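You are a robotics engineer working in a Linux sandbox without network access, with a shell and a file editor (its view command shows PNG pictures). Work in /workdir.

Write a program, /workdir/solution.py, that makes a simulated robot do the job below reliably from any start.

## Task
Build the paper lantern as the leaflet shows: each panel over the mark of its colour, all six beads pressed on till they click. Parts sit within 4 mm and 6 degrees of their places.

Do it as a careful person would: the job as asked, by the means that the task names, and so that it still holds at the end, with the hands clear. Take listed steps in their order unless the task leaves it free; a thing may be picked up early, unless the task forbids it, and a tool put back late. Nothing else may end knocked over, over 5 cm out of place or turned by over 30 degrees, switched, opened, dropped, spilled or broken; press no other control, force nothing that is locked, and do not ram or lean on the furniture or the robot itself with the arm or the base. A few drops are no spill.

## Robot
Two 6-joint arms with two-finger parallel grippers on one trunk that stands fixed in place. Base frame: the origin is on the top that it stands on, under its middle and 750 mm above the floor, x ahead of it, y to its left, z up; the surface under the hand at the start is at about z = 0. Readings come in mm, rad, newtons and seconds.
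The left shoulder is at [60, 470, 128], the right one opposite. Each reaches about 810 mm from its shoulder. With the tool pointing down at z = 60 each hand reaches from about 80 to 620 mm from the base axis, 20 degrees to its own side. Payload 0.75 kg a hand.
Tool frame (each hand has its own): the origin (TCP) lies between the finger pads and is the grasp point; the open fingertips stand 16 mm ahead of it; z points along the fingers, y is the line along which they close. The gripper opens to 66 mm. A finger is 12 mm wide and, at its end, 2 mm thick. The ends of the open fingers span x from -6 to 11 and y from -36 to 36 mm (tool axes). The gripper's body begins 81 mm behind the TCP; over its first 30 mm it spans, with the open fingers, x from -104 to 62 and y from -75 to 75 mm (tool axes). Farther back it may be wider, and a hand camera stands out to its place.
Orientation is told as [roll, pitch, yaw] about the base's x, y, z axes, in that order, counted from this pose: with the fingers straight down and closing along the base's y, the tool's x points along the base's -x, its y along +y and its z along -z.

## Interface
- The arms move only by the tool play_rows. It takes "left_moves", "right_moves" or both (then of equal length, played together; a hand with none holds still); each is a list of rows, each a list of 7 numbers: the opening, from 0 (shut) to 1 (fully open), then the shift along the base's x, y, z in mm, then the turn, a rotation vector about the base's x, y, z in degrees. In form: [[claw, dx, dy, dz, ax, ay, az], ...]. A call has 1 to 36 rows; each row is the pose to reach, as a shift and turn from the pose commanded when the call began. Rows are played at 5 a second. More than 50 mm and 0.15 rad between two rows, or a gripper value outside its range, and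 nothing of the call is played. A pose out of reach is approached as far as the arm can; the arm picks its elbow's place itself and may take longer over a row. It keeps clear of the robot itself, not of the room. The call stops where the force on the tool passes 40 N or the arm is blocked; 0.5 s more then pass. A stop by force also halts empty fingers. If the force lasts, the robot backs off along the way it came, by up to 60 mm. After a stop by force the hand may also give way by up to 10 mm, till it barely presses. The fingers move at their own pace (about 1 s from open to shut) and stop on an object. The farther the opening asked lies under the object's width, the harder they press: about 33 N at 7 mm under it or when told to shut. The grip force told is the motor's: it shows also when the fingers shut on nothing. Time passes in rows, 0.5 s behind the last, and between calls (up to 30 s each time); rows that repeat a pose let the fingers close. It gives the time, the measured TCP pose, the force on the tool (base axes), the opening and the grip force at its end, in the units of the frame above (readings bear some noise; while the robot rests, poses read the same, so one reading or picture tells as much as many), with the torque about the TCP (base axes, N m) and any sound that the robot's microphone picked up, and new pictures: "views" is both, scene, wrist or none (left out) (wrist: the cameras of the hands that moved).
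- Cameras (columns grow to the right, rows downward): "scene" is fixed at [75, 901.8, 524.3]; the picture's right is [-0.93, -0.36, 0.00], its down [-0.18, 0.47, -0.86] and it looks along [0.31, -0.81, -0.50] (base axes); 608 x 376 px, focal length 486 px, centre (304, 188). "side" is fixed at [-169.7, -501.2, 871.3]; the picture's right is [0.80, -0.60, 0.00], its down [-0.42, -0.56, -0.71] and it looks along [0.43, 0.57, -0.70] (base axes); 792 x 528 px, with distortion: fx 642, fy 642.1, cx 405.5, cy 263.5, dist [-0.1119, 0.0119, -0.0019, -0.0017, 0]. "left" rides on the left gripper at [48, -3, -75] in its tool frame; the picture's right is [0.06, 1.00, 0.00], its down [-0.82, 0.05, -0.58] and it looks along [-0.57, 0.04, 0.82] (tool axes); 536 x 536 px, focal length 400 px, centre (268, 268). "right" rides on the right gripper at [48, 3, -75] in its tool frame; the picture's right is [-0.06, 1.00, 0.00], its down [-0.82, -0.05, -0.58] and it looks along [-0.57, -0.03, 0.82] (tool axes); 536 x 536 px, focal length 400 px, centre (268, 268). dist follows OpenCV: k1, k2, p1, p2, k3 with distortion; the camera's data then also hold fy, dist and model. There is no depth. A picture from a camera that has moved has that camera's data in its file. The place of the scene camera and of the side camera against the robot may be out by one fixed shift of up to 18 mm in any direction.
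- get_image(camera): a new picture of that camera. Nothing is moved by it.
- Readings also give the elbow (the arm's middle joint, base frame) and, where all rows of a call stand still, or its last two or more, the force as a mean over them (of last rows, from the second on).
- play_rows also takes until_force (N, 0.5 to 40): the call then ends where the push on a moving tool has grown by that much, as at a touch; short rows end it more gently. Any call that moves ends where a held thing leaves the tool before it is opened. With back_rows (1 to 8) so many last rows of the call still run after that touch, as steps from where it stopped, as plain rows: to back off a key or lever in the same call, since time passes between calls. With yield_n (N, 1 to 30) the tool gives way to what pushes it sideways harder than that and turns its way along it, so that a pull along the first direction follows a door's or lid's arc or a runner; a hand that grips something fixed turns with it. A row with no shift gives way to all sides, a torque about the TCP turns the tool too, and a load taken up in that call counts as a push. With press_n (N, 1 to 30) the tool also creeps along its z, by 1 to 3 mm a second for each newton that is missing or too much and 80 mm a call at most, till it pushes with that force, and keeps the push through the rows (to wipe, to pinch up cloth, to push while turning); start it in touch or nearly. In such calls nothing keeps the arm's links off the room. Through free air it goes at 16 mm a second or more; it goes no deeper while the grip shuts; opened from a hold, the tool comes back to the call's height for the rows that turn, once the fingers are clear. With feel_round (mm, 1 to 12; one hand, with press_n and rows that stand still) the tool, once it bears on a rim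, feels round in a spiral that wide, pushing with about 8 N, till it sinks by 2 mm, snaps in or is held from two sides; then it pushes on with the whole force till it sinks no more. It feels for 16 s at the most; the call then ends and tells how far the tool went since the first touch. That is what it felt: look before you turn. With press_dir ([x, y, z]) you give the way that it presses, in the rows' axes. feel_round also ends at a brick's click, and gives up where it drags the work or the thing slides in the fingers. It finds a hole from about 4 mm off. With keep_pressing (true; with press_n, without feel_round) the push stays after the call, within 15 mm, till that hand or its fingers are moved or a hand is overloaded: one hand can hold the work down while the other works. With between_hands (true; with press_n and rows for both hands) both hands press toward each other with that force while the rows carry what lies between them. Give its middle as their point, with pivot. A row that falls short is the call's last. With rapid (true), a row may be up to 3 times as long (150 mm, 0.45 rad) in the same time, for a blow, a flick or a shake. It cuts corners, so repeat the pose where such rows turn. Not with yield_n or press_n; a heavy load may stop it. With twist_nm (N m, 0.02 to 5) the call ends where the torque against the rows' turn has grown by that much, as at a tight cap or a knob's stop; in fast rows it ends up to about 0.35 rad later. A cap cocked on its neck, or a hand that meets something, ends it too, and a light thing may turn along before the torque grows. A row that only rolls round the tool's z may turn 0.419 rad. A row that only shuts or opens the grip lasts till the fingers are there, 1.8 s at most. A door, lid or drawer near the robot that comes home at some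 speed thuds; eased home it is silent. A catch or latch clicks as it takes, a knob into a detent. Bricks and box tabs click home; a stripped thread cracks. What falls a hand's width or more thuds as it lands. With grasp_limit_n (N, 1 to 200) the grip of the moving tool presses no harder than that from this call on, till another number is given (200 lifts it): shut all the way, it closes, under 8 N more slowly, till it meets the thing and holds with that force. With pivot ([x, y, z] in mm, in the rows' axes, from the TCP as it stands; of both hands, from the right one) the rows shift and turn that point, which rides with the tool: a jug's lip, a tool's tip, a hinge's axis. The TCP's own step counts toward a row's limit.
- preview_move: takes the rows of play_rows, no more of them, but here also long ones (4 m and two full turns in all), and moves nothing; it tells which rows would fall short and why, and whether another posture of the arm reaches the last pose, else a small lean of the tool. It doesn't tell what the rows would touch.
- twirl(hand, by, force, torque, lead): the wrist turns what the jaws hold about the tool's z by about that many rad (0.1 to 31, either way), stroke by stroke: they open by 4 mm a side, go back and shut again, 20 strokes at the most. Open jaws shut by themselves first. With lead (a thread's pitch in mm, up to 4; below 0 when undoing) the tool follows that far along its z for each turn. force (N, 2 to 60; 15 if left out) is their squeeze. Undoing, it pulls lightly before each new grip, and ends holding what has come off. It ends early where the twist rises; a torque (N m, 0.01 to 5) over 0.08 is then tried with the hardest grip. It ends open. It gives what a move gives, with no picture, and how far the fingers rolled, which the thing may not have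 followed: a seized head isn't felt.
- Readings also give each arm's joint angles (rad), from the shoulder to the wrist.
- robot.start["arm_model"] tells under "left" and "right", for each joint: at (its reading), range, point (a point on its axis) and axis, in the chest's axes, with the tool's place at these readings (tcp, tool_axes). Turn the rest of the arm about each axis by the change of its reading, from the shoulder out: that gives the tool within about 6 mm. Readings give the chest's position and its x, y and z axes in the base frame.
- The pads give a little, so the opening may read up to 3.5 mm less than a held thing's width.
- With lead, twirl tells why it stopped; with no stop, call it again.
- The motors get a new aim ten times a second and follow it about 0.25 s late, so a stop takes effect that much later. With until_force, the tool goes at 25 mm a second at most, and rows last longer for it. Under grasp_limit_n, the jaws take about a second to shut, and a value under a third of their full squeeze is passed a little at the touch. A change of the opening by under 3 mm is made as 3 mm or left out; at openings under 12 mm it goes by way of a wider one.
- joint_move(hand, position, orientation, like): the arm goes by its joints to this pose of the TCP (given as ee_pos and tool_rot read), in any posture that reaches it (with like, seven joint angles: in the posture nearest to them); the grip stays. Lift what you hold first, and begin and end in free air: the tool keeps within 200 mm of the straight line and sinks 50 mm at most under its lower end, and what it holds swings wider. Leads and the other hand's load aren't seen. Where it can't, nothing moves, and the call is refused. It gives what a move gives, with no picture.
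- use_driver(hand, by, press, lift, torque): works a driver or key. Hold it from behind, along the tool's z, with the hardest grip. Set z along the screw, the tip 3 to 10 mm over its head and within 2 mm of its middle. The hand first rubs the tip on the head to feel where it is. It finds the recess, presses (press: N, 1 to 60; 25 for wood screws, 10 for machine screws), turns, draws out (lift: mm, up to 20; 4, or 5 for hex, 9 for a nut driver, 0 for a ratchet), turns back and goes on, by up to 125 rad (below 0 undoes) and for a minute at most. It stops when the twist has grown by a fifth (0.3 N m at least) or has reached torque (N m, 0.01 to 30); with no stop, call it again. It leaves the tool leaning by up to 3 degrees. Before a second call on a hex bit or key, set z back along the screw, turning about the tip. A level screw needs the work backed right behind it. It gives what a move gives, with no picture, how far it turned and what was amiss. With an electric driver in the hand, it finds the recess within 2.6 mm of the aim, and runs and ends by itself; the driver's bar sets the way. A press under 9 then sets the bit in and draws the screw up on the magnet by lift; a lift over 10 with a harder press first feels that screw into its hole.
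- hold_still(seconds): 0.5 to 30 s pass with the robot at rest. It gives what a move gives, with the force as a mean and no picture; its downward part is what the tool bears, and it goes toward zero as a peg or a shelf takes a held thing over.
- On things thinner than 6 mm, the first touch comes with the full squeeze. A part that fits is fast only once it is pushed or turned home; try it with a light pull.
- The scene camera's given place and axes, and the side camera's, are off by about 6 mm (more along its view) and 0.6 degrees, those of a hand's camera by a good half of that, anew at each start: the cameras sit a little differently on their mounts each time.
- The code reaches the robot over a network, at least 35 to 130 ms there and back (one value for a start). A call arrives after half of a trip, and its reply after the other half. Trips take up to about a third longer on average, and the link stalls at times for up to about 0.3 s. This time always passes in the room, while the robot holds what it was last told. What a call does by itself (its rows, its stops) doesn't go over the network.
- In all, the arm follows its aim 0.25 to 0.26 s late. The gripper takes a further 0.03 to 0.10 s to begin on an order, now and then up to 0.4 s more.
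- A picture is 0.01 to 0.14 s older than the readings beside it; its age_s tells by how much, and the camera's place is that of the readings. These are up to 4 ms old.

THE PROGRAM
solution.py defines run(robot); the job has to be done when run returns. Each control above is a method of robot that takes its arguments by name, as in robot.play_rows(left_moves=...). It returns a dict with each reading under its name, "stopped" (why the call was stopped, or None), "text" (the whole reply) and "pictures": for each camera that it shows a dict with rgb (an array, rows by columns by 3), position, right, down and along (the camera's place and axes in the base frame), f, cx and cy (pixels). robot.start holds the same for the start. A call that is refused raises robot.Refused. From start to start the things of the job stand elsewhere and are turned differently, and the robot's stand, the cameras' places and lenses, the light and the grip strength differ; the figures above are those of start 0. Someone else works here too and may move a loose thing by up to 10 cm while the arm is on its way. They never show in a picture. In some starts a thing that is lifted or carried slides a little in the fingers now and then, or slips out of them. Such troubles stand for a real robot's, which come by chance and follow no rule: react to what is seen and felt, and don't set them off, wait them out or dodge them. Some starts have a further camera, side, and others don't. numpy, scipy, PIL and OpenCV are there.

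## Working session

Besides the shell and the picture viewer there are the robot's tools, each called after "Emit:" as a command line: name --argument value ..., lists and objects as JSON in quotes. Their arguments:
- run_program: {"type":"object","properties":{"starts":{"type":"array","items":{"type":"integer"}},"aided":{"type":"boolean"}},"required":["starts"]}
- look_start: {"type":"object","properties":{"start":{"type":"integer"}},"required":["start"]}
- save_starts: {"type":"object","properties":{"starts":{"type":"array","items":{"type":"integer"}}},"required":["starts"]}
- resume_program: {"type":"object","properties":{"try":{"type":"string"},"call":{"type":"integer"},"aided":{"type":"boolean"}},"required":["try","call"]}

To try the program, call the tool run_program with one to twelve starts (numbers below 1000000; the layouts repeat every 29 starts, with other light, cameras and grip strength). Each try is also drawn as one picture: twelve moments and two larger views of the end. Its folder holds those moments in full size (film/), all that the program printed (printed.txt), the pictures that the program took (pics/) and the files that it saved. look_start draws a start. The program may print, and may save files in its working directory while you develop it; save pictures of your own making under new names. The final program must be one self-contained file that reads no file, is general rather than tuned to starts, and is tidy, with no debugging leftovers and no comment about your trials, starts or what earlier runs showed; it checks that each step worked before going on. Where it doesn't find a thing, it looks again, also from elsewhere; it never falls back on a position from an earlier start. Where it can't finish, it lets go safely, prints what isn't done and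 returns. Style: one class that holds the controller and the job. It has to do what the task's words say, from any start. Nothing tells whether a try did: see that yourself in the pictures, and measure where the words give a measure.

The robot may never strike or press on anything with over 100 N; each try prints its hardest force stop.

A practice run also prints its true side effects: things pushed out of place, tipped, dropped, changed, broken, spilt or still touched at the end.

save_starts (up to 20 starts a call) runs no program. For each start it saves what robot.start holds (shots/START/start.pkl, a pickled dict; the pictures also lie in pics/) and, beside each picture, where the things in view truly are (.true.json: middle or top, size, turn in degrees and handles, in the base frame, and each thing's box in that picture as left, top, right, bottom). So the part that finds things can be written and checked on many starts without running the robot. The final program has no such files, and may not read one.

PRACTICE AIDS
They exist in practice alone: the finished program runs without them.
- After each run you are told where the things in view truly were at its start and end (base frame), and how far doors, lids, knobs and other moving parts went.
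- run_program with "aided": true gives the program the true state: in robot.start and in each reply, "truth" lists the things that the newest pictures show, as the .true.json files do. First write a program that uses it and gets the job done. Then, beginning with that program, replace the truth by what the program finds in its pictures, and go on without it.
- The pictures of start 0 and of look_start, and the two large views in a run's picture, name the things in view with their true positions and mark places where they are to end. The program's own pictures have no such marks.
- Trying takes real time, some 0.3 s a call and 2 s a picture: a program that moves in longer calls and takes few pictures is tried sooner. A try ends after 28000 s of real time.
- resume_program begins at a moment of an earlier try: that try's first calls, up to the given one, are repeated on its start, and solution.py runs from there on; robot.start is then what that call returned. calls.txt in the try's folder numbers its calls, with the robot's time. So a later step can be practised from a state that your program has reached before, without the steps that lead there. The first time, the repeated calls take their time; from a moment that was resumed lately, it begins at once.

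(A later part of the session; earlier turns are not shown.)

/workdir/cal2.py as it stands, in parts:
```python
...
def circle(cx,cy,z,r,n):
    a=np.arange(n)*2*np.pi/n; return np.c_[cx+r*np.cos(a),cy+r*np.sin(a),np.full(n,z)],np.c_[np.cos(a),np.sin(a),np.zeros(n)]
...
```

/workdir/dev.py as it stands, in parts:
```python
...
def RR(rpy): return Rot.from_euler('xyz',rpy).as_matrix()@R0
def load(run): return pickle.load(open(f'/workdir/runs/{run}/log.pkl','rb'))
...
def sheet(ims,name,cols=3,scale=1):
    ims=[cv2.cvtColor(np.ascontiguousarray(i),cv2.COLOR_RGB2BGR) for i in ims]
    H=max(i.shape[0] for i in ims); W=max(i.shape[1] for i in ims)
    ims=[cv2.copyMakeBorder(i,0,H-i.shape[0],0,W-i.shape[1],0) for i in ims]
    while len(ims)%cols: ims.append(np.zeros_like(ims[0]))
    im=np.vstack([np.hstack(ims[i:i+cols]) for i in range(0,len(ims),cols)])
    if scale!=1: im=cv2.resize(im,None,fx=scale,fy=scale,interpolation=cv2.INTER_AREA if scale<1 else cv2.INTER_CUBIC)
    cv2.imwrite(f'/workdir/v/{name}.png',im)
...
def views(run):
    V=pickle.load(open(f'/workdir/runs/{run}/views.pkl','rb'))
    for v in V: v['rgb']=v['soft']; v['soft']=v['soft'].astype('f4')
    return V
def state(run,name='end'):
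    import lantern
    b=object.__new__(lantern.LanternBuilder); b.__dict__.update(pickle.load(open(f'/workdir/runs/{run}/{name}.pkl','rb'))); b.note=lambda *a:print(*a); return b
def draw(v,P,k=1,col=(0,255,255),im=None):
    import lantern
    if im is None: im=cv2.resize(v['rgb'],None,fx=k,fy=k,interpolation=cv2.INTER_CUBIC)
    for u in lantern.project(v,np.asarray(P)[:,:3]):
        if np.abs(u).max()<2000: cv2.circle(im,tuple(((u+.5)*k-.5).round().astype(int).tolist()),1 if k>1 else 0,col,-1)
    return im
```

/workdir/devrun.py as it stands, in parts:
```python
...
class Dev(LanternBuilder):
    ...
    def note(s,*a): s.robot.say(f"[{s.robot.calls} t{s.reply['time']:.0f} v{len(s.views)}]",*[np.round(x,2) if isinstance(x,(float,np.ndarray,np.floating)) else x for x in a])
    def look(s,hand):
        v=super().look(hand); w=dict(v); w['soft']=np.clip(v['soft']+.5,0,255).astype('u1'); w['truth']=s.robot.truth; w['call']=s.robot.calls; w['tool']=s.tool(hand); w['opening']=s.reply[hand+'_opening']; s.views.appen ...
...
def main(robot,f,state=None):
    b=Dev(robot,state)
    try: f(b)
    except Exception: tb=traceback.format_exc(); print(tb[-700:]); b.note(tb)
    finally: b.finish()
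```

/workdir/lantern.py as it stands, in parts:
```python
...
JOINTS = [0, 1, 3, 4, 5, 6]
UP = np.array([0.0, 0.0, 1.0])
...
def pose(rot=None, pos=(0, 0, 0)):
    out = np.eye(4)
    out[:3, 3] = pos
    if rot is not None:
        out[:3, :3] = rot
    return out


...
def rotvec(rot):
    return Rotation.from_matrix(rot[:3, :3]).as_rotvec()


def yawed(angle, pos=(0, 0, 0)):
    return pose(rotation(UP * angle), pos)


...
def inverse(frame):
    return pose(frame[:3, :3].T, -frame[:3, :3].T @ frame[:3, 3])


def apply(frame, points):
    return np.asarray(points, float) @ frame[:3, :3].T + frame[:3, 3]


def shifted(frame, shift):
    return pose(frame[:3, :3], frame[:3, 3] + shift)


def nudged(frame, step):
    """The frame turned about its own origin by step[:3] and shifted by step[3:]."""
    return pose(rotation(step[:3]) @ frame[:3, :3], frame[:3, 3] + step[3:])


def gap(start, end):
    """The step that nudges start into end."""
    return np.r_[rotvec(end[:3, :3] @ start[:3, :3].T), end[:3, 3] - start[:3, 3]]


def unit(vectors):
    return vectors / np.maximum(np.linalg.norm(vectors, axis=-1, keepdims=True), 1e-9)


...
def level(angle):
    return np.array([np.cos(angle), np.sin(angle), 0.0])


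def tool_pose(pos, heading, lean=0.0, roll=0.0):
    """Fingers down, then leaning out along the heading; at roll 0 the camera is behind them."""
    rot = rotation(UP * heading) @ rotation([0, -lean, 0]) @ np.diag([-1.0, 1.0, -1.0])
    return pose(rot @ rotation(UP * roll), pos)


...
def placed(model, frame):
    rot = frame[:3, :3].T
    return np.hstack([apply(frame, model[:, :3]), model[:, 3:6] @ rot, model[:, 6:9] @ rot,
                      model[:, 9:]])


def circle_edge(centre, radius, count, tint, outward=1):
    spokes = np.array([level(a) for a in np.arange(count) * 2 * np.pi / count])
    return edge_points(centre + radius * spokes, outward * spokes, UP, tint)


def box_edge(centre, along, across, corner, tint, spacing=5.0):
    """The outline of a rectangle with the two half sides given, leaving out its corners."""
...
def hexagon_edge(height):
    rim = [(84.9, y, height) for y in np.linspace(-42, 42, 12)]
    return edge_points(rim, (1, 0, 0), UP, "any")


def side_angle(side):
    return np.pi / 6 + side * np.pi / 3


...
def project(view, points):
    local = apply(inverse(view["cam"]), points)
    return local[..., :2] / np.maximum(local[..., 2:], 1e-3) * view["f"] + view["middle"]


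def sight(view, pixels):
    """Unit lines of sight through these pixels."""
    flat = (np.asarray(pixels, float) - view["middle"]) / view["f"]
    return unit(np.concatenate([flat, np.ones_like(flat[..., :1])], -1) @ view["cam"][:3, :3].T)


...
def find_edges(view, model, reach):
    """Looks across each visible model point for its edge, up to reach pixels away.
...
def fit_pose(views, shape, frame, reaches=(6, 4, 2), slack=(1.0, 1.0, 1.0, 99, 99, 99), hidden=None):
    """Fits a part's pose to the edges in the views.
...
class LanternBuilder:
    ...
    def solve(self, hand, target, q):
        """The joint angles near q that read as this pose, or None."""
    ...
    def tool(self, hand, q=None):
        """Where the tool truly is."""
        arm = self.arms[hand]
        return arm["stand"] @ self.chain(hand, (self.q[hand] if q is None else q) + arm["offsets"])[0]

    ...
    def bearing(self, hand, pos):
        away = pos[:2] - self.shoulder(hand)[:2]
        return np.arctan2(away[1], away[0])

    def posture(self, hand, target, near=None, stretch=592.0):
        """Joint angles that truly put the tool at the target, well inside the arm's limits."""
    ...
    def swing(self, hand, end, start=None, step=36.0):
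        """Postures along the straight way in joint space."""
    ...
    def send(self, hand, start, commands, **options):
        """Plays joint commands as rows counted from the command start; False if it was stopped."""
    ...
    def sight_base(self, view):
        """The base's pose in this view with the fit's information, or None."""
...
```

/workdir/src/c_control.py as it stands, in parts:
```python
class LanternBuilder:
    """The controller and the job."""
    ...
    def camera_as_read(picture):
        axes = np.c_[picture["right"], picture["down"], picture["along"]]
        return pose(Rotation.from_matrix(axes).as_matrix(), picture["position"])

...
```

```bash
cd /workdir; python3 -c "
from dev import *
import lantern as L
np.set_printoptions(precision=2,linewidth=200)
Lg=load('009_start0'); J=np.array([l[3] for l in Lg]); Q=np.array([l[2] for l in Lg])
V=views('008_start0'); P=np.array([v['q'] for v in V if v['hand']=='left'])
s=2*np.pi/4096
for n,A in (('joint',J),('pose',Q),('pic',P)): print(n,np.abs(np.exp(2j*np.pi*A/s).mean(0)))
print((J[2:16]-J[2]).T*1000); print(((Q[2:16]-J[2]).T*1000).round(1))
"
cat > solution.py <<'E'
import sys; sys.path.insert(0,'/workdir')
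from devrun import *
def job(b):
    h='left'; cmd=[b.q[h]]; log=[]; S=np.array([1,1,-1,1,1,1.]); rng=np.random.default_rng(0)
    def go(qs,tag,pic=False):
        b.send(h,cmd[0],list(qs)); cmd[0]=qs[-1]; q=b.q[h]
        if pic: b.look(h); b.views.pop()
        log.append((tag,cmd[0],q,np.array(b.reply['left_joint angles'])[JOINTS],b.reply['time'],b.q[h]))
    for p in ([250,180,170],[310,80,200]):
        T=tool_pose(p,b.bearing(h,np.array(p))); t=b.posture(h,T); go(b.swing(h,t,cmd[0]),'far')
        amp=np.array([12,26,24,14,14,14])/1000*S
        up=b.posture(h,shifted(T,[0,0,18]),t)-t+np.array([.012,0,0,.012,0,.012]); b.note(up*1000)
        for name,a,seq in (('A',amp,[1,1,0,0]),('B',amp*1.5,[1,1,.66,.33,0,0]),('C',amp*1.5,[1,1,.5,.2,.07,0,0]),('D',up,[1,1,.5,0,0]),('E',up*1.5,[1,1,.75,.5,.25,0,0]),('F',amp*.7,[1,1,-.8,-.8,.6,.6,-.4,-.4,.2,.2,0,0])):
            for k in range(9):
                tt=t+rng.normal(0,.002,6); go([tt+a*x for x in seq],name,name in 'AF')
    pickle.dump(log,open('log.pkl','wb'))
def run(robot): main(robot,job)
E
```

```text
joint [0.17 0.08 0.12 0.07 0.08 0.05]
pose [0.12 0.04 0.09 0.07 0.11 0.07]
pic [0.37 0.21 0.37 0.16 0.17 0.08]
[[  0.   0.   3.   3.   3.   3.   3.   7.   9.  10.  10.  14.  14.  14.]
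 [  0.   0.   4.   4.   7.   9.   9.   9.   9.   9.   9.   9.  13.  13.]
 [  0.   0.  -2.  -4.  -9.  -9.  -9.  -9.  -9.  -9. -11. -11. -13. -13.]
 [  0.   0.   0.   0.   9.   9.   9.   9.   9.   9.   9.  16.  17.  17.]
 [  0.   0.   2.   0.   7.   9.   9.   9.   9.   9.   9.  10.  12.  14.]
 [  0.   0.   4.   4.   4.   4.   4.   4.   5.   7.   7.   9.   9.   9.]]
[[ -0.6  -0.5   3.8   3.7   3.9   3.3   3.5   6.6   8.4  10.2  10.4  12.8  13.6  13.7]
 [ -0.1   0.5   4.4   4.8   7.8   7.7   7.9   8.4   8.6   8.9   9.2   9.5  13.3  12.8]
 [  0.9  -0.5  -3.1  -3.9  -7.6  -7.8  -8.4  -8.9  -9.2  -9.2  -9.6 -10.5 -12.8 -12.5]
 [ -1.1  -1.1  -1.   -1.    8.2   9.2   9.2  10.2  10.3  10.4  10.4  15.6  16.8  16.8]
 [ -0.7   0.1   0.7   1.1   6.6   6.9   7.3   7.4   7.4   7.    7.1   9.4  12.9  13.1]
 [  0.8   0.9   5.2   5.1   2.8   2.1   2.2   2.2   4.    5.8   5.9   9.5  10.2  10.3]]
```

Emit:
run_program --starts '[3]' --aided true

```text
start 3: the program ran to its end; ended at 221 s after 146 calls; force stops 0; side effects: none; picture: runs/010_start3/film.png
truly, at the start (base frame, mm): lantern base middle [267.0, 190.0, 20.0], turned 92.0 degrees; bamboo post middle [470.0, 505.0, 90.0], turned -90.0 degrees; bamboo post middle [470.0, 430.0, 90.0], turned -90.0 degrees; bamboo post middle [470.0, 355.0, 90.0], turned -90.0 degrees; bamboo post middle [410.0, 505.0, 90.0], turned -90.0 degrees; bamboo post middle [410.0, 430.0, 90.0], turned -90.0 degrees; bamboo post middle [410.0, 355.0, 90.0], turned -90.0 degrees; battery candle middle [193.0, 343.0, 42.0], turned 91.0 degrees; lantern roof middle [268.0, -157.0, 30.0], turned 97.0 degrees; red lantern panel middle [484.0, -42.0, 84.0], turned -91.0 degrees; yellow lantern panel middle [438.0, -41.0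, 84.0], turned -91.0 degrees; green lantern panel middle [392.0, -41.0, 84.0], turned -91.0 degrees; red lantern panel middle [437.0, -131.0, 84.0], turned -91.0 degrees; yellow lantern panel middle [391.0, -131.0, 84.0], turned -91.0 degrees; green lantern panel middle [483.0, -132.0, 84.0], turned -91.0 degrees; gold bead middle [348.0, 391.0, 18.0], turned 128.0 degrees
truly, at the end (base frame, mm): lantern base middle [267.0, 190.0, 20.0], turned 92.0 degrees; bamboo post middle [470.0, 505.0, 90.0], turned -90.0 degrees; bamboo post middle [470.0, 430.0, 90.0], turned -90.0 degrees; bamboo post middle [470.0, 355.0, 90.0], turned -90.0 degrees; bamboo post middle [410.0, 505.0, 90.0], turned -90.0 degrees; bamboo post middle [410.0, 430.0, 90.0], turned -90.0 degrees; bamboo post middle [410.0, 355.0, 90.0], turned -90.0 degrees; battery candle middle [193.0, 343.0, 42.0], turned 91.0 degrees; lantern roof middle [268.0, -157.0, 30.0], turned 97.0 degrees; red lantern panel middle [484.0, -42.0, 84.0], turned -91.0 degrees; yellow lantern panel middle [438.0, -41.0, 84.0], turned -91.0 degrees; green lantern panel middle [392.0, -41.0, 84.0], turned -91.0 degrees; red lantern panel middle [437.0, -131.0, 84.0], turned -91.0 degrees; yellow lantern panel middle [391.0, -131.0, 84.0], turned -91.0 degrees; green lantern panel middle [483.0, -132.0, 84.0], turned -91.0 degrees; gold bead middle [348.0, 391.0, 18.0], turned 128.0 degrees
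```

```bash
cd /workdir; cat runs/010_start3/dbg.txt; python3 -c "
from dev import *
import lantern as La
np.set_printoptions(precision=1,linewidth=200)
L=load('010_start3'); b=state('010_start3')
from itertools import groupby
for tag,g in groupby(L,lambda l:l[0]):
    g=list(g)[1:]
    if not g: continue
    for k,n in ((2,'pose'),(3,'jnt'),(5,'pic')):
        if n=='pic' and tag not in 'AF': continue
        E=np.array([(l[1]-l[k])*1000 for l in g]); C=np.array([La.gap(b.tool('left',l[1]),b.tool('left',l[k]))[3:] for l in g])
        print(tag,n,'mean',E.mean(0),'std',E.std(0),'xyz std',C.std(0).round(2).tolist())
"
```

```text
[1 t3 v0] [ 12.    -9.97 -49.18  12.    59.16  12.  ]
[74 t113 v0] [ 12.     5.56 -68.79  12.    63.23  12.  ]
[146 t221 v0] CHECKPOINT end
A pose mean [ -1.9 -12.7  -0.6  -8.6  -1.4   1. ] std [0.6 3.3 2.5 1.3 3.3 3. ] xyz std [0.45, 0.38, 1.09]
A jnt mean [ -2.5 -13.3   0.3  -8.4  -2.2   0.4] std [1.  2.8 3.2 1.5 2.8 2.7] xyz std [0.54, 0.55, 1.18]
A pic mean [  0.1 -11.1  -2.1 -10.1  -1.2   3.3] std [0.7 3.1 2.7 1.4 3.1 2.6] xyz std [0.48, 0.38, 1.02]
B pose mean [ -2.1 -10.9  -1.5  -8.   -1.1   1.5] std [2.1 2.7 3.  1.6 2.1 4.1] xyz std [0.58, 0.66, 0.57]
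B jnt mean [ -2.2 -11.6  -1.3  -7.6  -1.4   1.2] std [2.1 2.9 3.  1.7 1.9 4.2] xyz std [0.62, 0.73, 0.55]
C pose mean [ -2.5 -12.1  -0.2  -8.9  -1.5  -0.4] std [1.5 2.1 3.9 1.6 3.  1.7] xyz std [0.46, 0.67, 0.56]
C jnt mean [ -3.3 -12.5   0.4  -9.   -1.5  -1.6] std [2.2 1.8 3.8 1.1 2.8 1.7] xyz std [0.59, 0.76, 0.61]
D pose mean [-3.1  1.9 -2.9 -7.7  1.8 -0.2] std [1.8 2.8 2.3 1.4 3.2 3.1] xyz std [0.59, 0.6, 1.07]
D jnt mean [-3.   1.7 -2.8 -8.1  1.8  0.3] std [2.1 2.7 2.6 1.5 3.5 3.1] xyz std [0.72, 0.51, 1.06]
E pose mean [-1.7  6.1 -3.7 -9.5  0.9  1.2] std [3.  1.7 3.7 1.2 3.  3.8] xyz std [0.89, 0.77, 0.66]
E jnt mean [-2.3  5.8 -3.1 -9.4  0.8  0.9] std [2.9 1.6 3.3 1.6 2.9 3.2] xyz std [1.01, 0.61, 0.56]
F pose mean [  1.8  -2.8 -10.5  -6.7   0.8   4.1] std [1.3 2.5 2.9 2.5 2.2 2.2] xyz std [0.63, 0.83, 0.56]
F jnt mean [  1.4  -3.2 -10.1  -6.9   0.9   3.6] std [1.5 2.7 3.1 2.1 2.2 1.8] xyz std [0.66, 0.76, 0.61]
F pic mean [  3.8  -1.2 -12.4  -8.7   1.9   6.2] std [1.3 2.6 3.  2.5 2.2 2. ] xyz std [0.56, 0.75, 0.55]
A pose mean [ -2.9 -19.3  -5.9  -9.2   2.9  -2. ] std [2.2 1.3 3.4 1.5 2.7 3.1] xyz std [0.91, 0.38, 0.77]
A jnt mean [ -3.3 -19.1  -5.7  -9.1   3.   -2. ] std [2.1 1.6 4.3 1.5 2.9 3. ] xyz std [0.82, 0.49, 0.88]
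A pic mean [ -1.7 -16.5  -9.8 -11.1   5.2  -0.8] std [2.3 1.3 3.8 1.8 2.9 3.1] xyz std [0.91, 0.45, 0.7]
B pose mean [ -1.4 -23.8  -2.2  -8.4   2.5  -1.1] std [1.7 3.6 5.3 1.7 3.9 1.9] xyz std [0.79, 0.68, 0.98]
B jnt mean [ -1.8 -24.   -1.5  -8.3   1.8  -1.5] std [1.7 3.4 5.  1.8 4.5 1.2] xyz std [0.85, 0.63, 0.9]
C pose mean [ -3.3 -23.3  -2.8  -8.5   0.9  -2.4] std [1.3 2.8 4.8 1.3 2.6 1.5] xyz std [0.63, 0.63, 0.66]
C jnt mean [ -3.7 -23.6  -1.8  -8.4   0.5  -2.7] std [1.1 2.9 5.9 1.2 3.  1.3] xyz std [0.76, 0.63, 0.83]
D pose mean [ -2.6 -13.7  -6.6  -9.7   3.5  -1.5] std [1.3 2.1 3.6 0.9 2.6 2.5] xyz std [0.7, 0.29, 1.56]
D jnt mean [ -2.8 -13.9  -5.6  -9.4   3.1  -1.7] std [1.6 2.2 3.8 0.9 3.  2.4] xyz std [0.77, 0.41, 1.7]
E pose mean [ -3.2 -15.4  -3.7  -9.    3.2  -3.3] std [2.7 1.2 4.  2.2 2.4 2.5] xyz std [0.95, 0.43, 1.04]
E jnt mean [ -3.7 -15.9  -2.5  -8.8   2.9  -3.2] std [2.6 1.5 4.2 2.2 2.3 1.9] xyz std [0.91, 0.51, 1.2]
F pose mean [  3.  -10.6  -9.9  -5.7   4.2  -0.2] std [2.  2.8 3.5 1.6 3.7 2. ] xyz std [1.05, 0.52, 0.83]
F jnt mean [  2.6 -11.2  -8.7  -5.3   3.8  -0.6] std [2.  2.4 3.9 1.9 3.5 2.1] xyz std [1.0, 0.69, 0.83]
F pic mean [  4.3  -9.  -12.2  -7.3   5.5   0.8] std [1.9 2.8 3.7 1.8 3.6 2.2] xyz std [1.0, 0.52, 0.76]
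```

```bash
cd /workdir
python3 -c "
from dev import *
import lantern as La
np.set_printoptions(precision=3)
for h in La.HANDS:
  A=[]
  for s in range(32):
    d=pickle.load(open(f'shots/{s}/start.pkl','rb')); m=d['arm_model'][h]
    T=La.pose(np.array(m['tool_axes']).T,np.array(m['tcp'])+[0,0,128]); C=La.LanternBuilder.camera_as_read(d['pictures'][h]); T2=La.pose(RR(d[h+'_tool_rot']),d[h+'_ee_pos'])
    A.append(np.r_[La.gap(np.eye(4),La.inverse(T)@C),La.gap(np.eye(4),La.inverse(T2)@C)]*([1000]*3+[1]*3+[1000]*3+[1]*3))
  print(np.mean(A,0),np.std(A,0))
V=views('008_start0'); b=state('008_start0'); print(len(V))
ims=[]
for v in V[-4:]:
    P=[(x,y,z) for x in (-104,62) for y in (-75,75) for z in (-81,-111)]+[(0,0,z) for z in range(-200,20,20)]+[(x,0,-81) for x in range(-100,70,20)]+[(0,y,-81) for y in range(-80,90,20)]
    ims.append(draw(v,La.apply(v['other'],P),1.5,im=cv2.resize((255*(v['soft']/255)**.6).astype('u1'),None,fx=1.5,fy=1.5))[::-1,::-1])
sheet(ims,'a',2)
"
```

```text
[-489.992 -461.542 1459.702   47.942   -2.855  -74.04  -490.029 -461.412 1459.559   47.904   -2.83   -74.034] [0.792 0.793 0.934 0.466 0.475 0.159 0.979 1.058 1.411 0.502 0.488 0.167]
[-468.872 -497.817 1574.609   47.927    2.862  -73.934 -468.937 -497.686 1574.55    47.947    2.878  -73.942] [0.751 0.819 0.947 0.692 0.519 0.355 1.131 1.027 1.223 0.72  0.53  0.361]
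32
```

View /workdir/v/a.png

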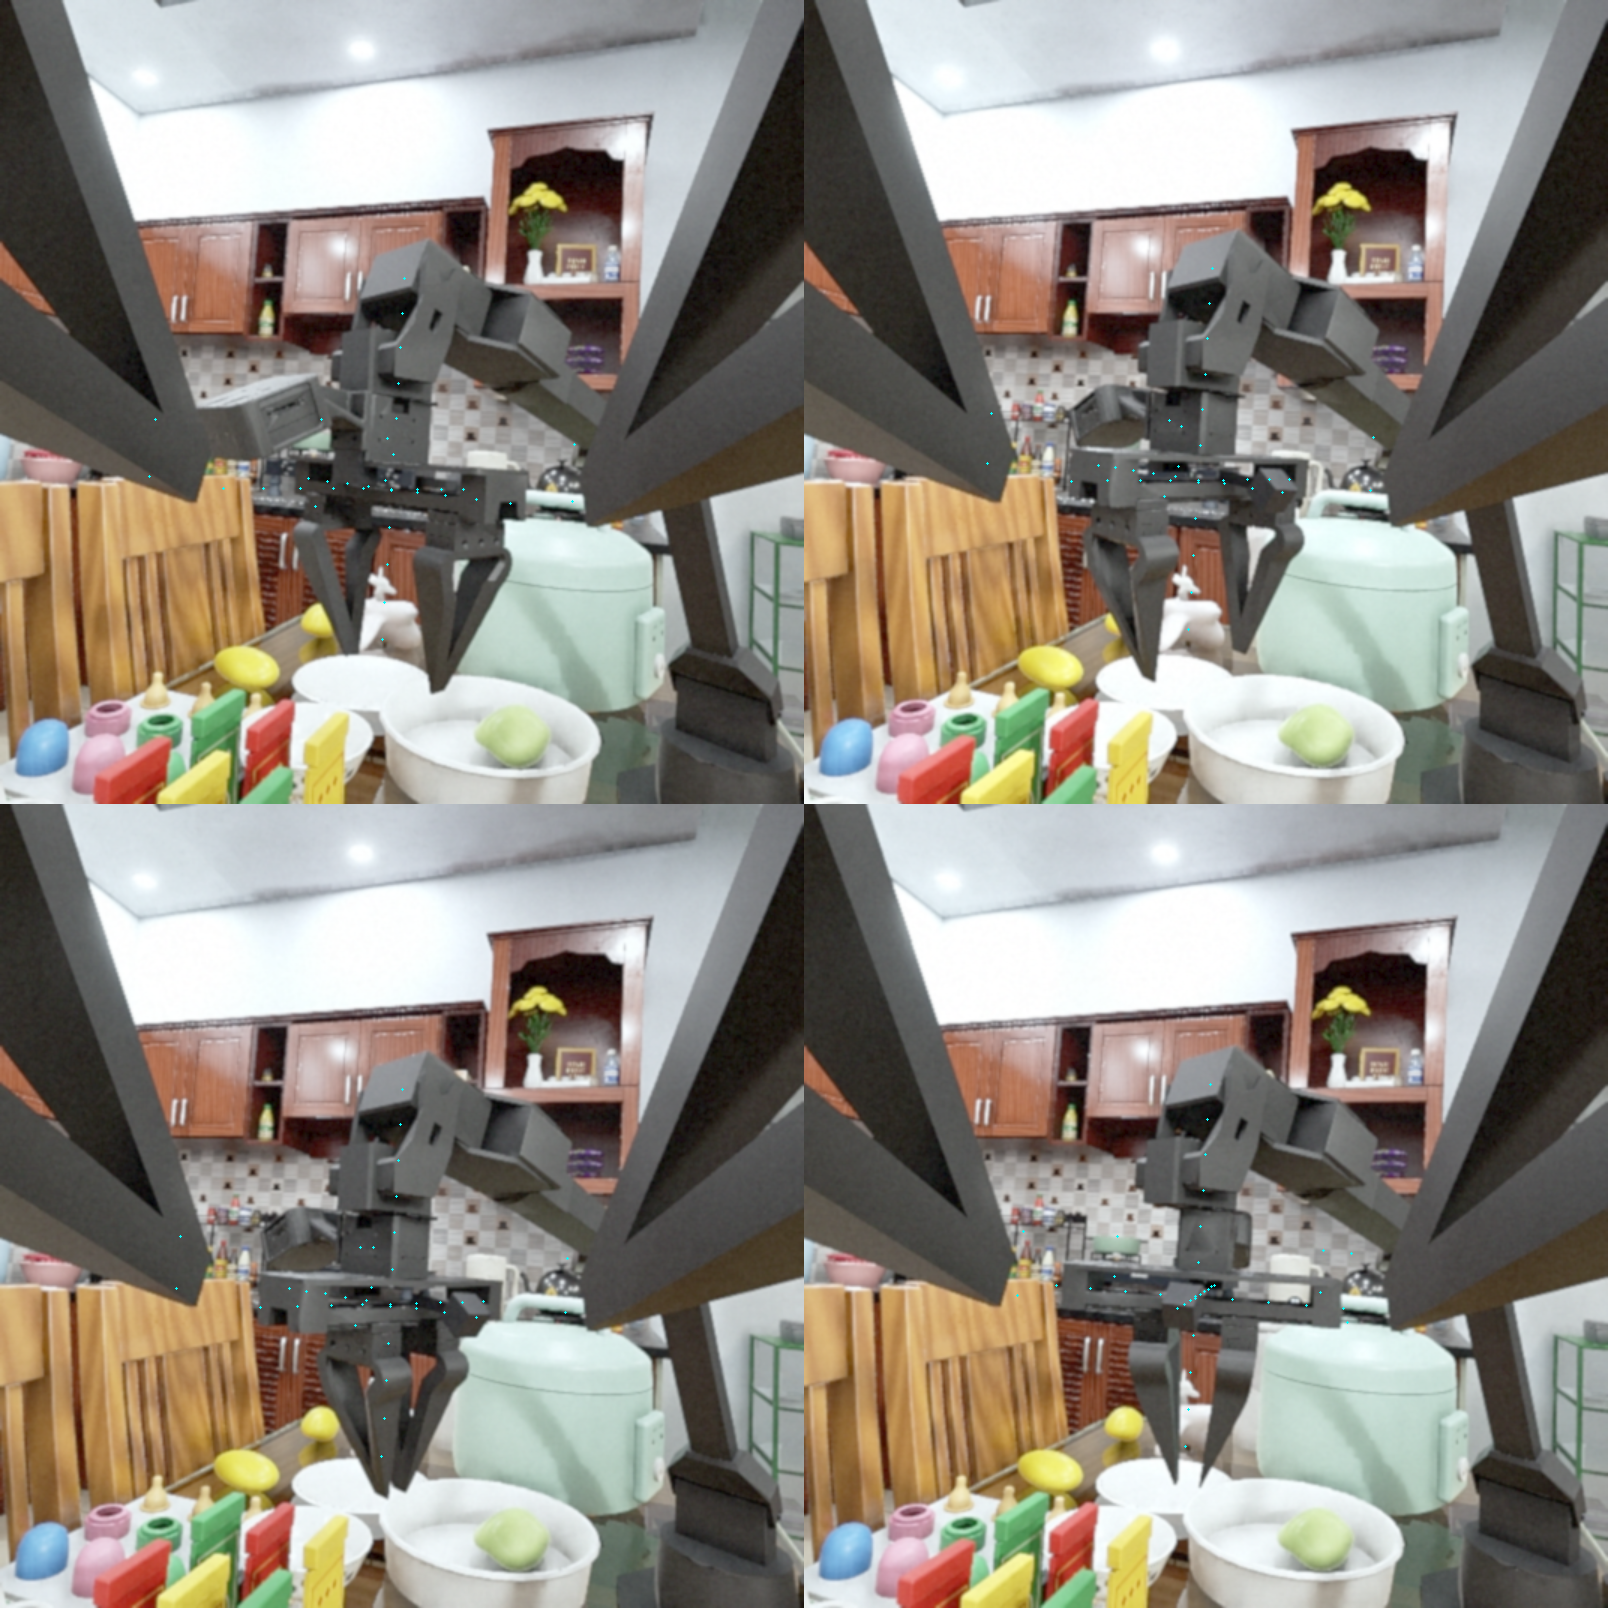

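```bash
cd /workdir; python3 -c "
from dev import *
import lantern as La
L=load('010_start3'); b=state('010_start3')
G=np.array([La.gap(np.eye(4),La.inverse(b.tool('left',l[2]))@b.tool('left',l[5]))*([1000]*3+[1]*3) for l in L if l[0] in 'AF'])
print(G.mean(0),G.std(0))
V=views('008_start0'); b=state('008_start0')
sheet([V[i]['rgb'][::-1,::-1] for i in (13,14,15,16,17,25,26,27,28)],'a',3)
"
```

```text
[ 1.76 -0.77 -0.19  0.37  0.31 -0.07] [0.57 0.67 0.54 0.16 0.15 0.15]
```

View /workdir/v/a.png

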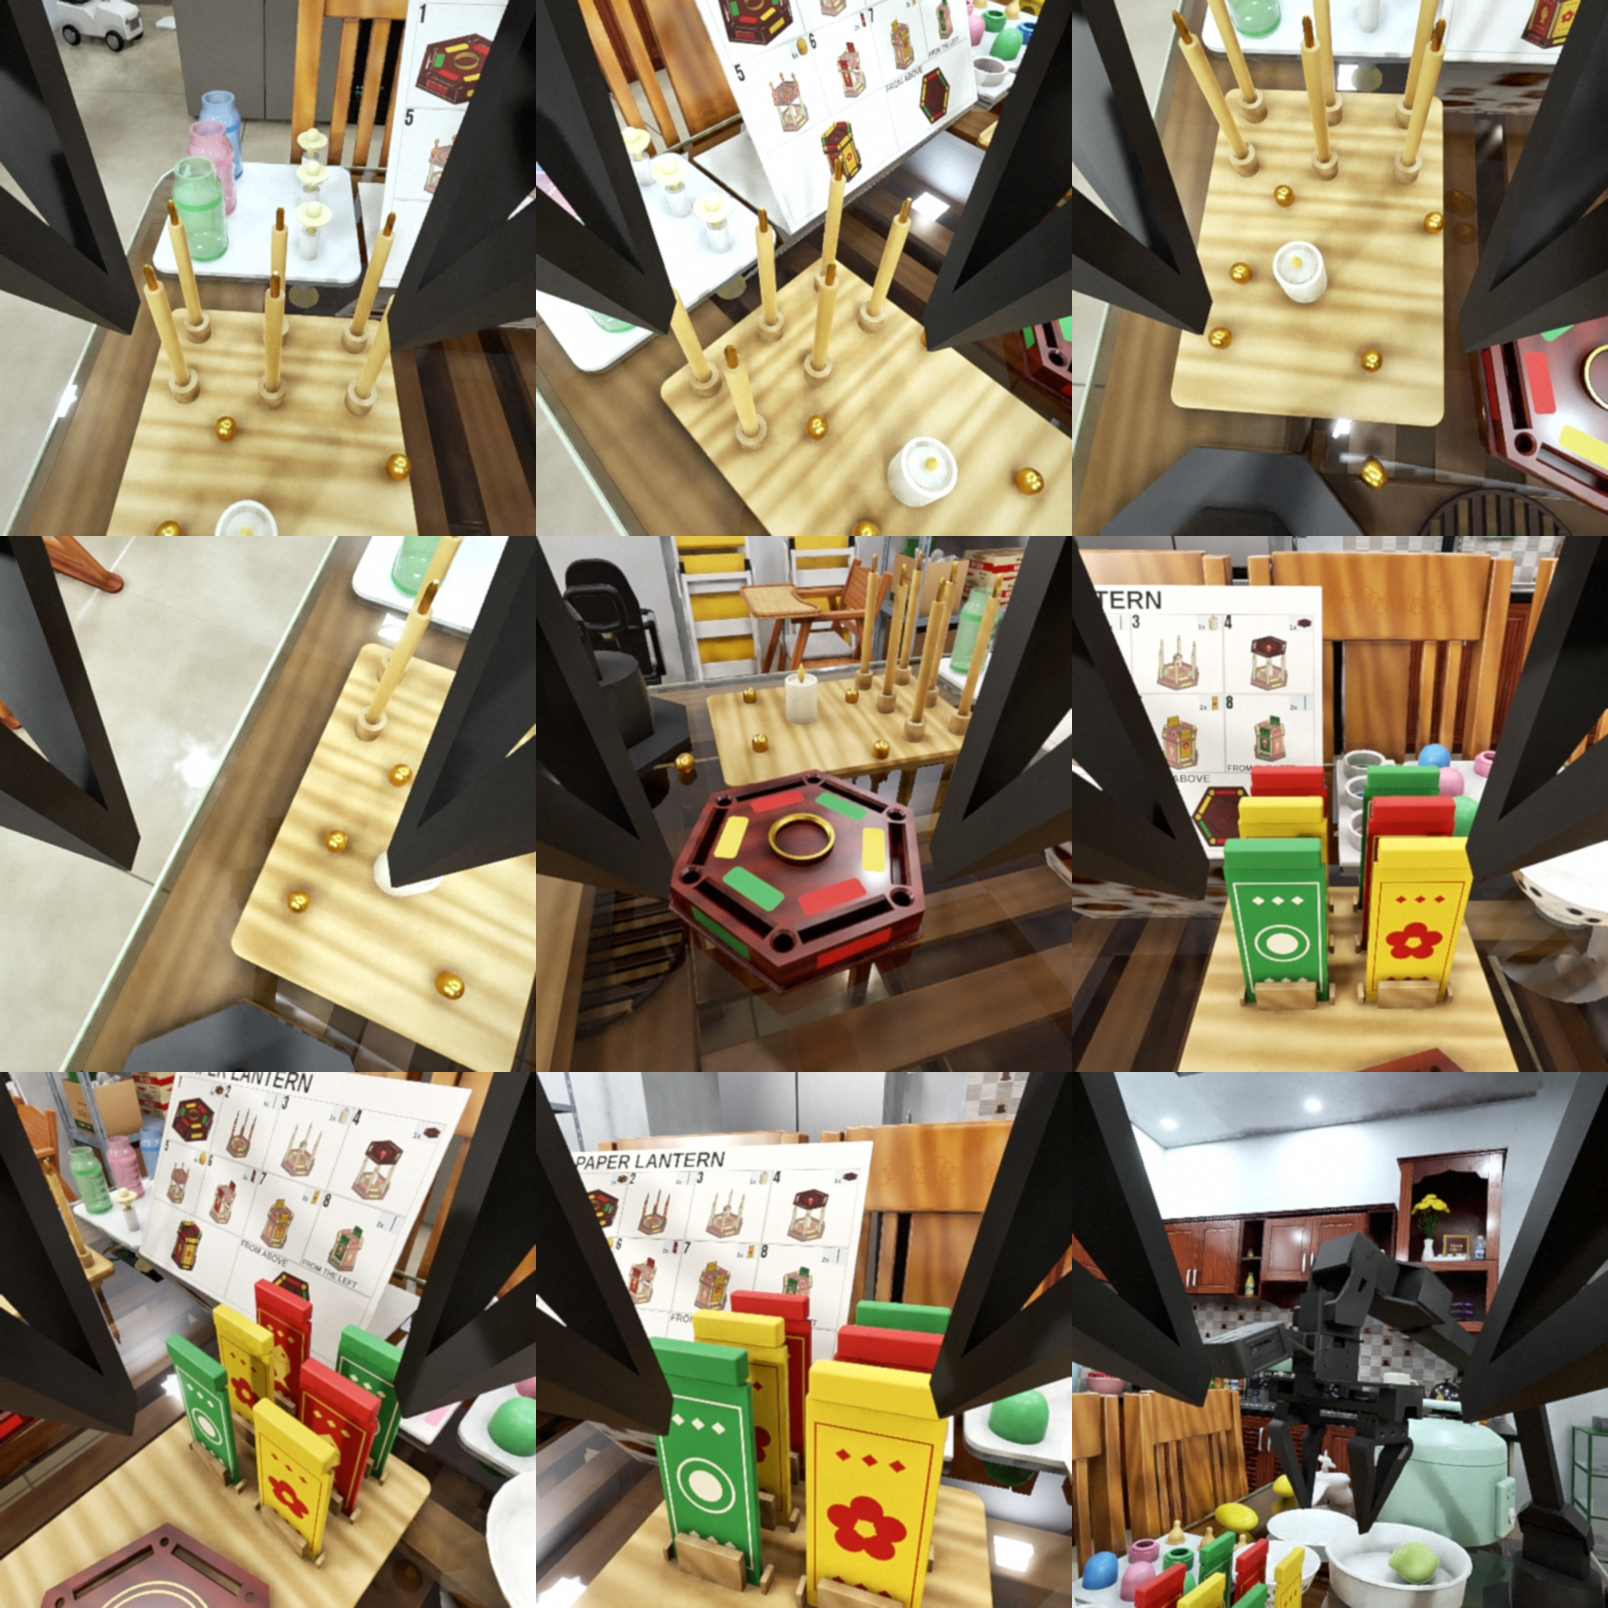

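```bash
cd /workdir; cat >> dev.py <<'E'
def rectify(v,origin,ex,ey,xr,yr,k=8,grid=5):
    import lantern
    xs=np.arange(xr[0],xr[1],1/k); ys=np.arange(yr[1],yr[0],-1/k)
    P=np.array(origin)+xs[None,:,None]*np.array(ex)+ys[:,None,None]*np.array(ey)
    u=lantern.project(v,P).astype('f4'); im=cv2.remap(v['rgb'],u[...,0],u[...,1],cv2.INTER_CUBIC)
    if grid:
        for x in range(int(np.ceil(xr[0]/grid))*grid,int(xr[1]),grid):
            for y in range(int(np.ceil(yr[0]/grid))*grid,int(yr[1]),grid):
                cv2.circle(im,(int((x-xr[0])*k),int((yr[1]-y)*k)),1 if (x%(2*grid) or y%(2*grid)) else 2,(0,0,255),-1)
        for y in range(int(np.ceil(yr[0]/grid/2))*grid*2,int(yr[1]),grid*2): cv2.putText(im,str(y),(0,int((yr[1]-y)*k)),0,.4,(0,255,255))
        for x in range(int(np.ceil(xr[0]/grid/2))*grid*2,int(xr[1]),grid*2): cv2.putText(im,str(x),(int((x-xr[0])*k),10),0,.4,(0,255,255))
    return im
def tri(*obs):
    import lantern
    rs=[(v['cam'][:3,3],lantern.sight(v,u)) for v,u in obs]
    return np.linalg.solve(sum(np.eye(3)-np.outer(r,r) for p,r in rs),sum((np.eye(3)-np.outer(r,r))@p for p,r in rs))
E
cat > /tmp/m.py <<'E'
import sys; sys.path.insert(0,'/workdir')
from dev import *
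from lantern import *
from scipy.optimize import least_squares
V=views('008_start0'); b=state('008_start0')
# roof geometry
def roofm(g):
    z=8; parts=[]
    for r in (g['r1'],g['r2']):
        parts+= [circle_edge((0,0,z),r+g['w'],48,'yellow'),circle_edge((0,0,z),r-g['w'],48,'yellow',-1)]
    for s in range(6):
        o=hexagon_edge(z); o[:,0]=g['out']
        parts.append(placed(np.vstack([box_edge((g['sa'],0,z),(g['sx'],0,0),(0,g['sy'],0),2,'any',5),o]),yawed(side_angle(s))))
        parts.append(circle_edge(g['hr']*level(s*np.pi/3)+z*UP,g['h'],12,'any'))
    return np.vstack(parts)
g=dict(r1=49,r2=55,w=.8,out=84.9,sa=72.3,sx=4.3,sy=31.3,hr=82,h=3.6)
W=V[20:25]; F=[]
for v in W:
    best=max((fit_pose([v],roofm(g),yawed(np.radians(104+3+a),(239+dx,-147+dy,8)),(8,5,3,2),(.03,.03,1,9,9,3)) for a in (-3,0,3) for dx in (-6,0,6) for dy in(-6,0,6)),key=lambda f:f[1]); F.append(best[0]); print(best[1:3],best[0][:3,3],np.degrees(rotvec(best[0])))
keys=[k for k in g if k!='hr']
for it in range(4):
    obs=[]
    for v,f in zip(W,F):
        M=placed(roofm(g),f); idx=np.arange(len(M)); pts,n,off,ok=find_edges(v,M,2)
        idx=np.array([np.argmin(np.linalg.norm(M[:,:3]-p,axis=1)) for p in pts])[ok]; obs.append((idx,n[ok],project(v,pts[ok])+n[ok]*off[ok,None]))
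    n0=len(roofm(g))
    def fun(x):
        M=roofm({**g,**dict(zip(keys,x))}); 
        if len(M)!=n0: M=roofm(g)
        return np.concatenate([((project(v,apply(nudged(f,x[len(keys)+6*i:][:6]),M[o[0],:3]))-o[2])*o[1]).sum(1) for i,(v,f,o) in enumerate(zip(W,F,obs))])
    r=least_squares(fun,np.r_[[g[k] for k in keys],np.zeros(30)],loss='cauchy',f_scale=.3,x_scale='jac',max_nfev=15); g.update(zip(keys,r.x)); F=[nudged(f,r.x[len(keys)+6*i:][:6]) for i,f in enumerate(F)]
print({k:round(float(x),2) for k,x in g.items()},np.median(np.abs(r.fun)))
for f in F: print(f[:3,3],np.degrees(rotvec(f)))
ims=[]
def face(v,p): d=unit((p-v['cam'][:3,3])*(1,1,0)); return np.cross(d,UP)
p=F[4][:3,3]; ims.append(rectify(W[4],p,face(W[4],p),UP,(-20,20),(-35,65)))
f=F[1]@yawed(side_angle(0)); ims.append(rectify(W[1],apply(f,(0,0,8)),f[:3,0],f[:3,1],(55,95),(-50,50)))
v=V[16-1]; f=b.sight_base(V[7])[0]@yawed(side_angle(0)); ims.append(rectify(V[7],apply(f,(0,0,32)),f[:3,0],f[:3,1],(55,95),(-50,50)))
tip=tri((V[13],535-np.array([151,265])),(V[14],535-np.array([729-536,346])),(V[15],535-np.array([1179-1072,13]))); print(tip)
ims.append(rectify(V[13],tip*(1,1,0),face(V[13],tip),UP,(-20,20),(85,185)))
ims.append(rectify(V[13],tip*(1,1,0),face(V[13],tip),UP,(-20,20),(-10,90)))
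sheet(ims,'a',5)
E
python3 /tmp/m.py
```

```text
(0.436046511627907, 225) [ 239.62 -151.56   -0.75] [  1.64  -0.19 102.89]
(0.2977867203219316, 148) [ 238.73 -151.07    1.57] [  2.83  -0.26 102.86]
(0.2824742268041237, 137) [ 236.51 -153.2     7.96] [ -0.07  -3.53 104.87]
(0.3076923076923077, 152) [ 240.32 -152.02    7.47] [  1.39   3.09 105.52]
(0.3306122448979592, 162) [ 233.55 -150.38    9.16] [  0.1    1.8  105.68]
{'r1': 47.05, 'r2': 52.97, 'w': 1.23, 'out': 84.75, 'sa': 70.97, 'sx': 4.35, 'sy': 31.45, 'hr': 82.0, 'h': 3.39} 0.24666305399671717
[ 239.13 -152.11    6.35] [  0.38   0.02 102.72]
[ 238.23 -151.22    6.94] [  0.3   -0.08 102.81]
[ 233.59 -153.41   14.61] [  3.02  -3.48 105.13]
[ 240.88 -155.27   13.01] [  0.45   3.76 104.95]
[ 232.38 -154.43   12.68] [  0.8    2.68 105.53]
[417.12 499.17 168.88]
```

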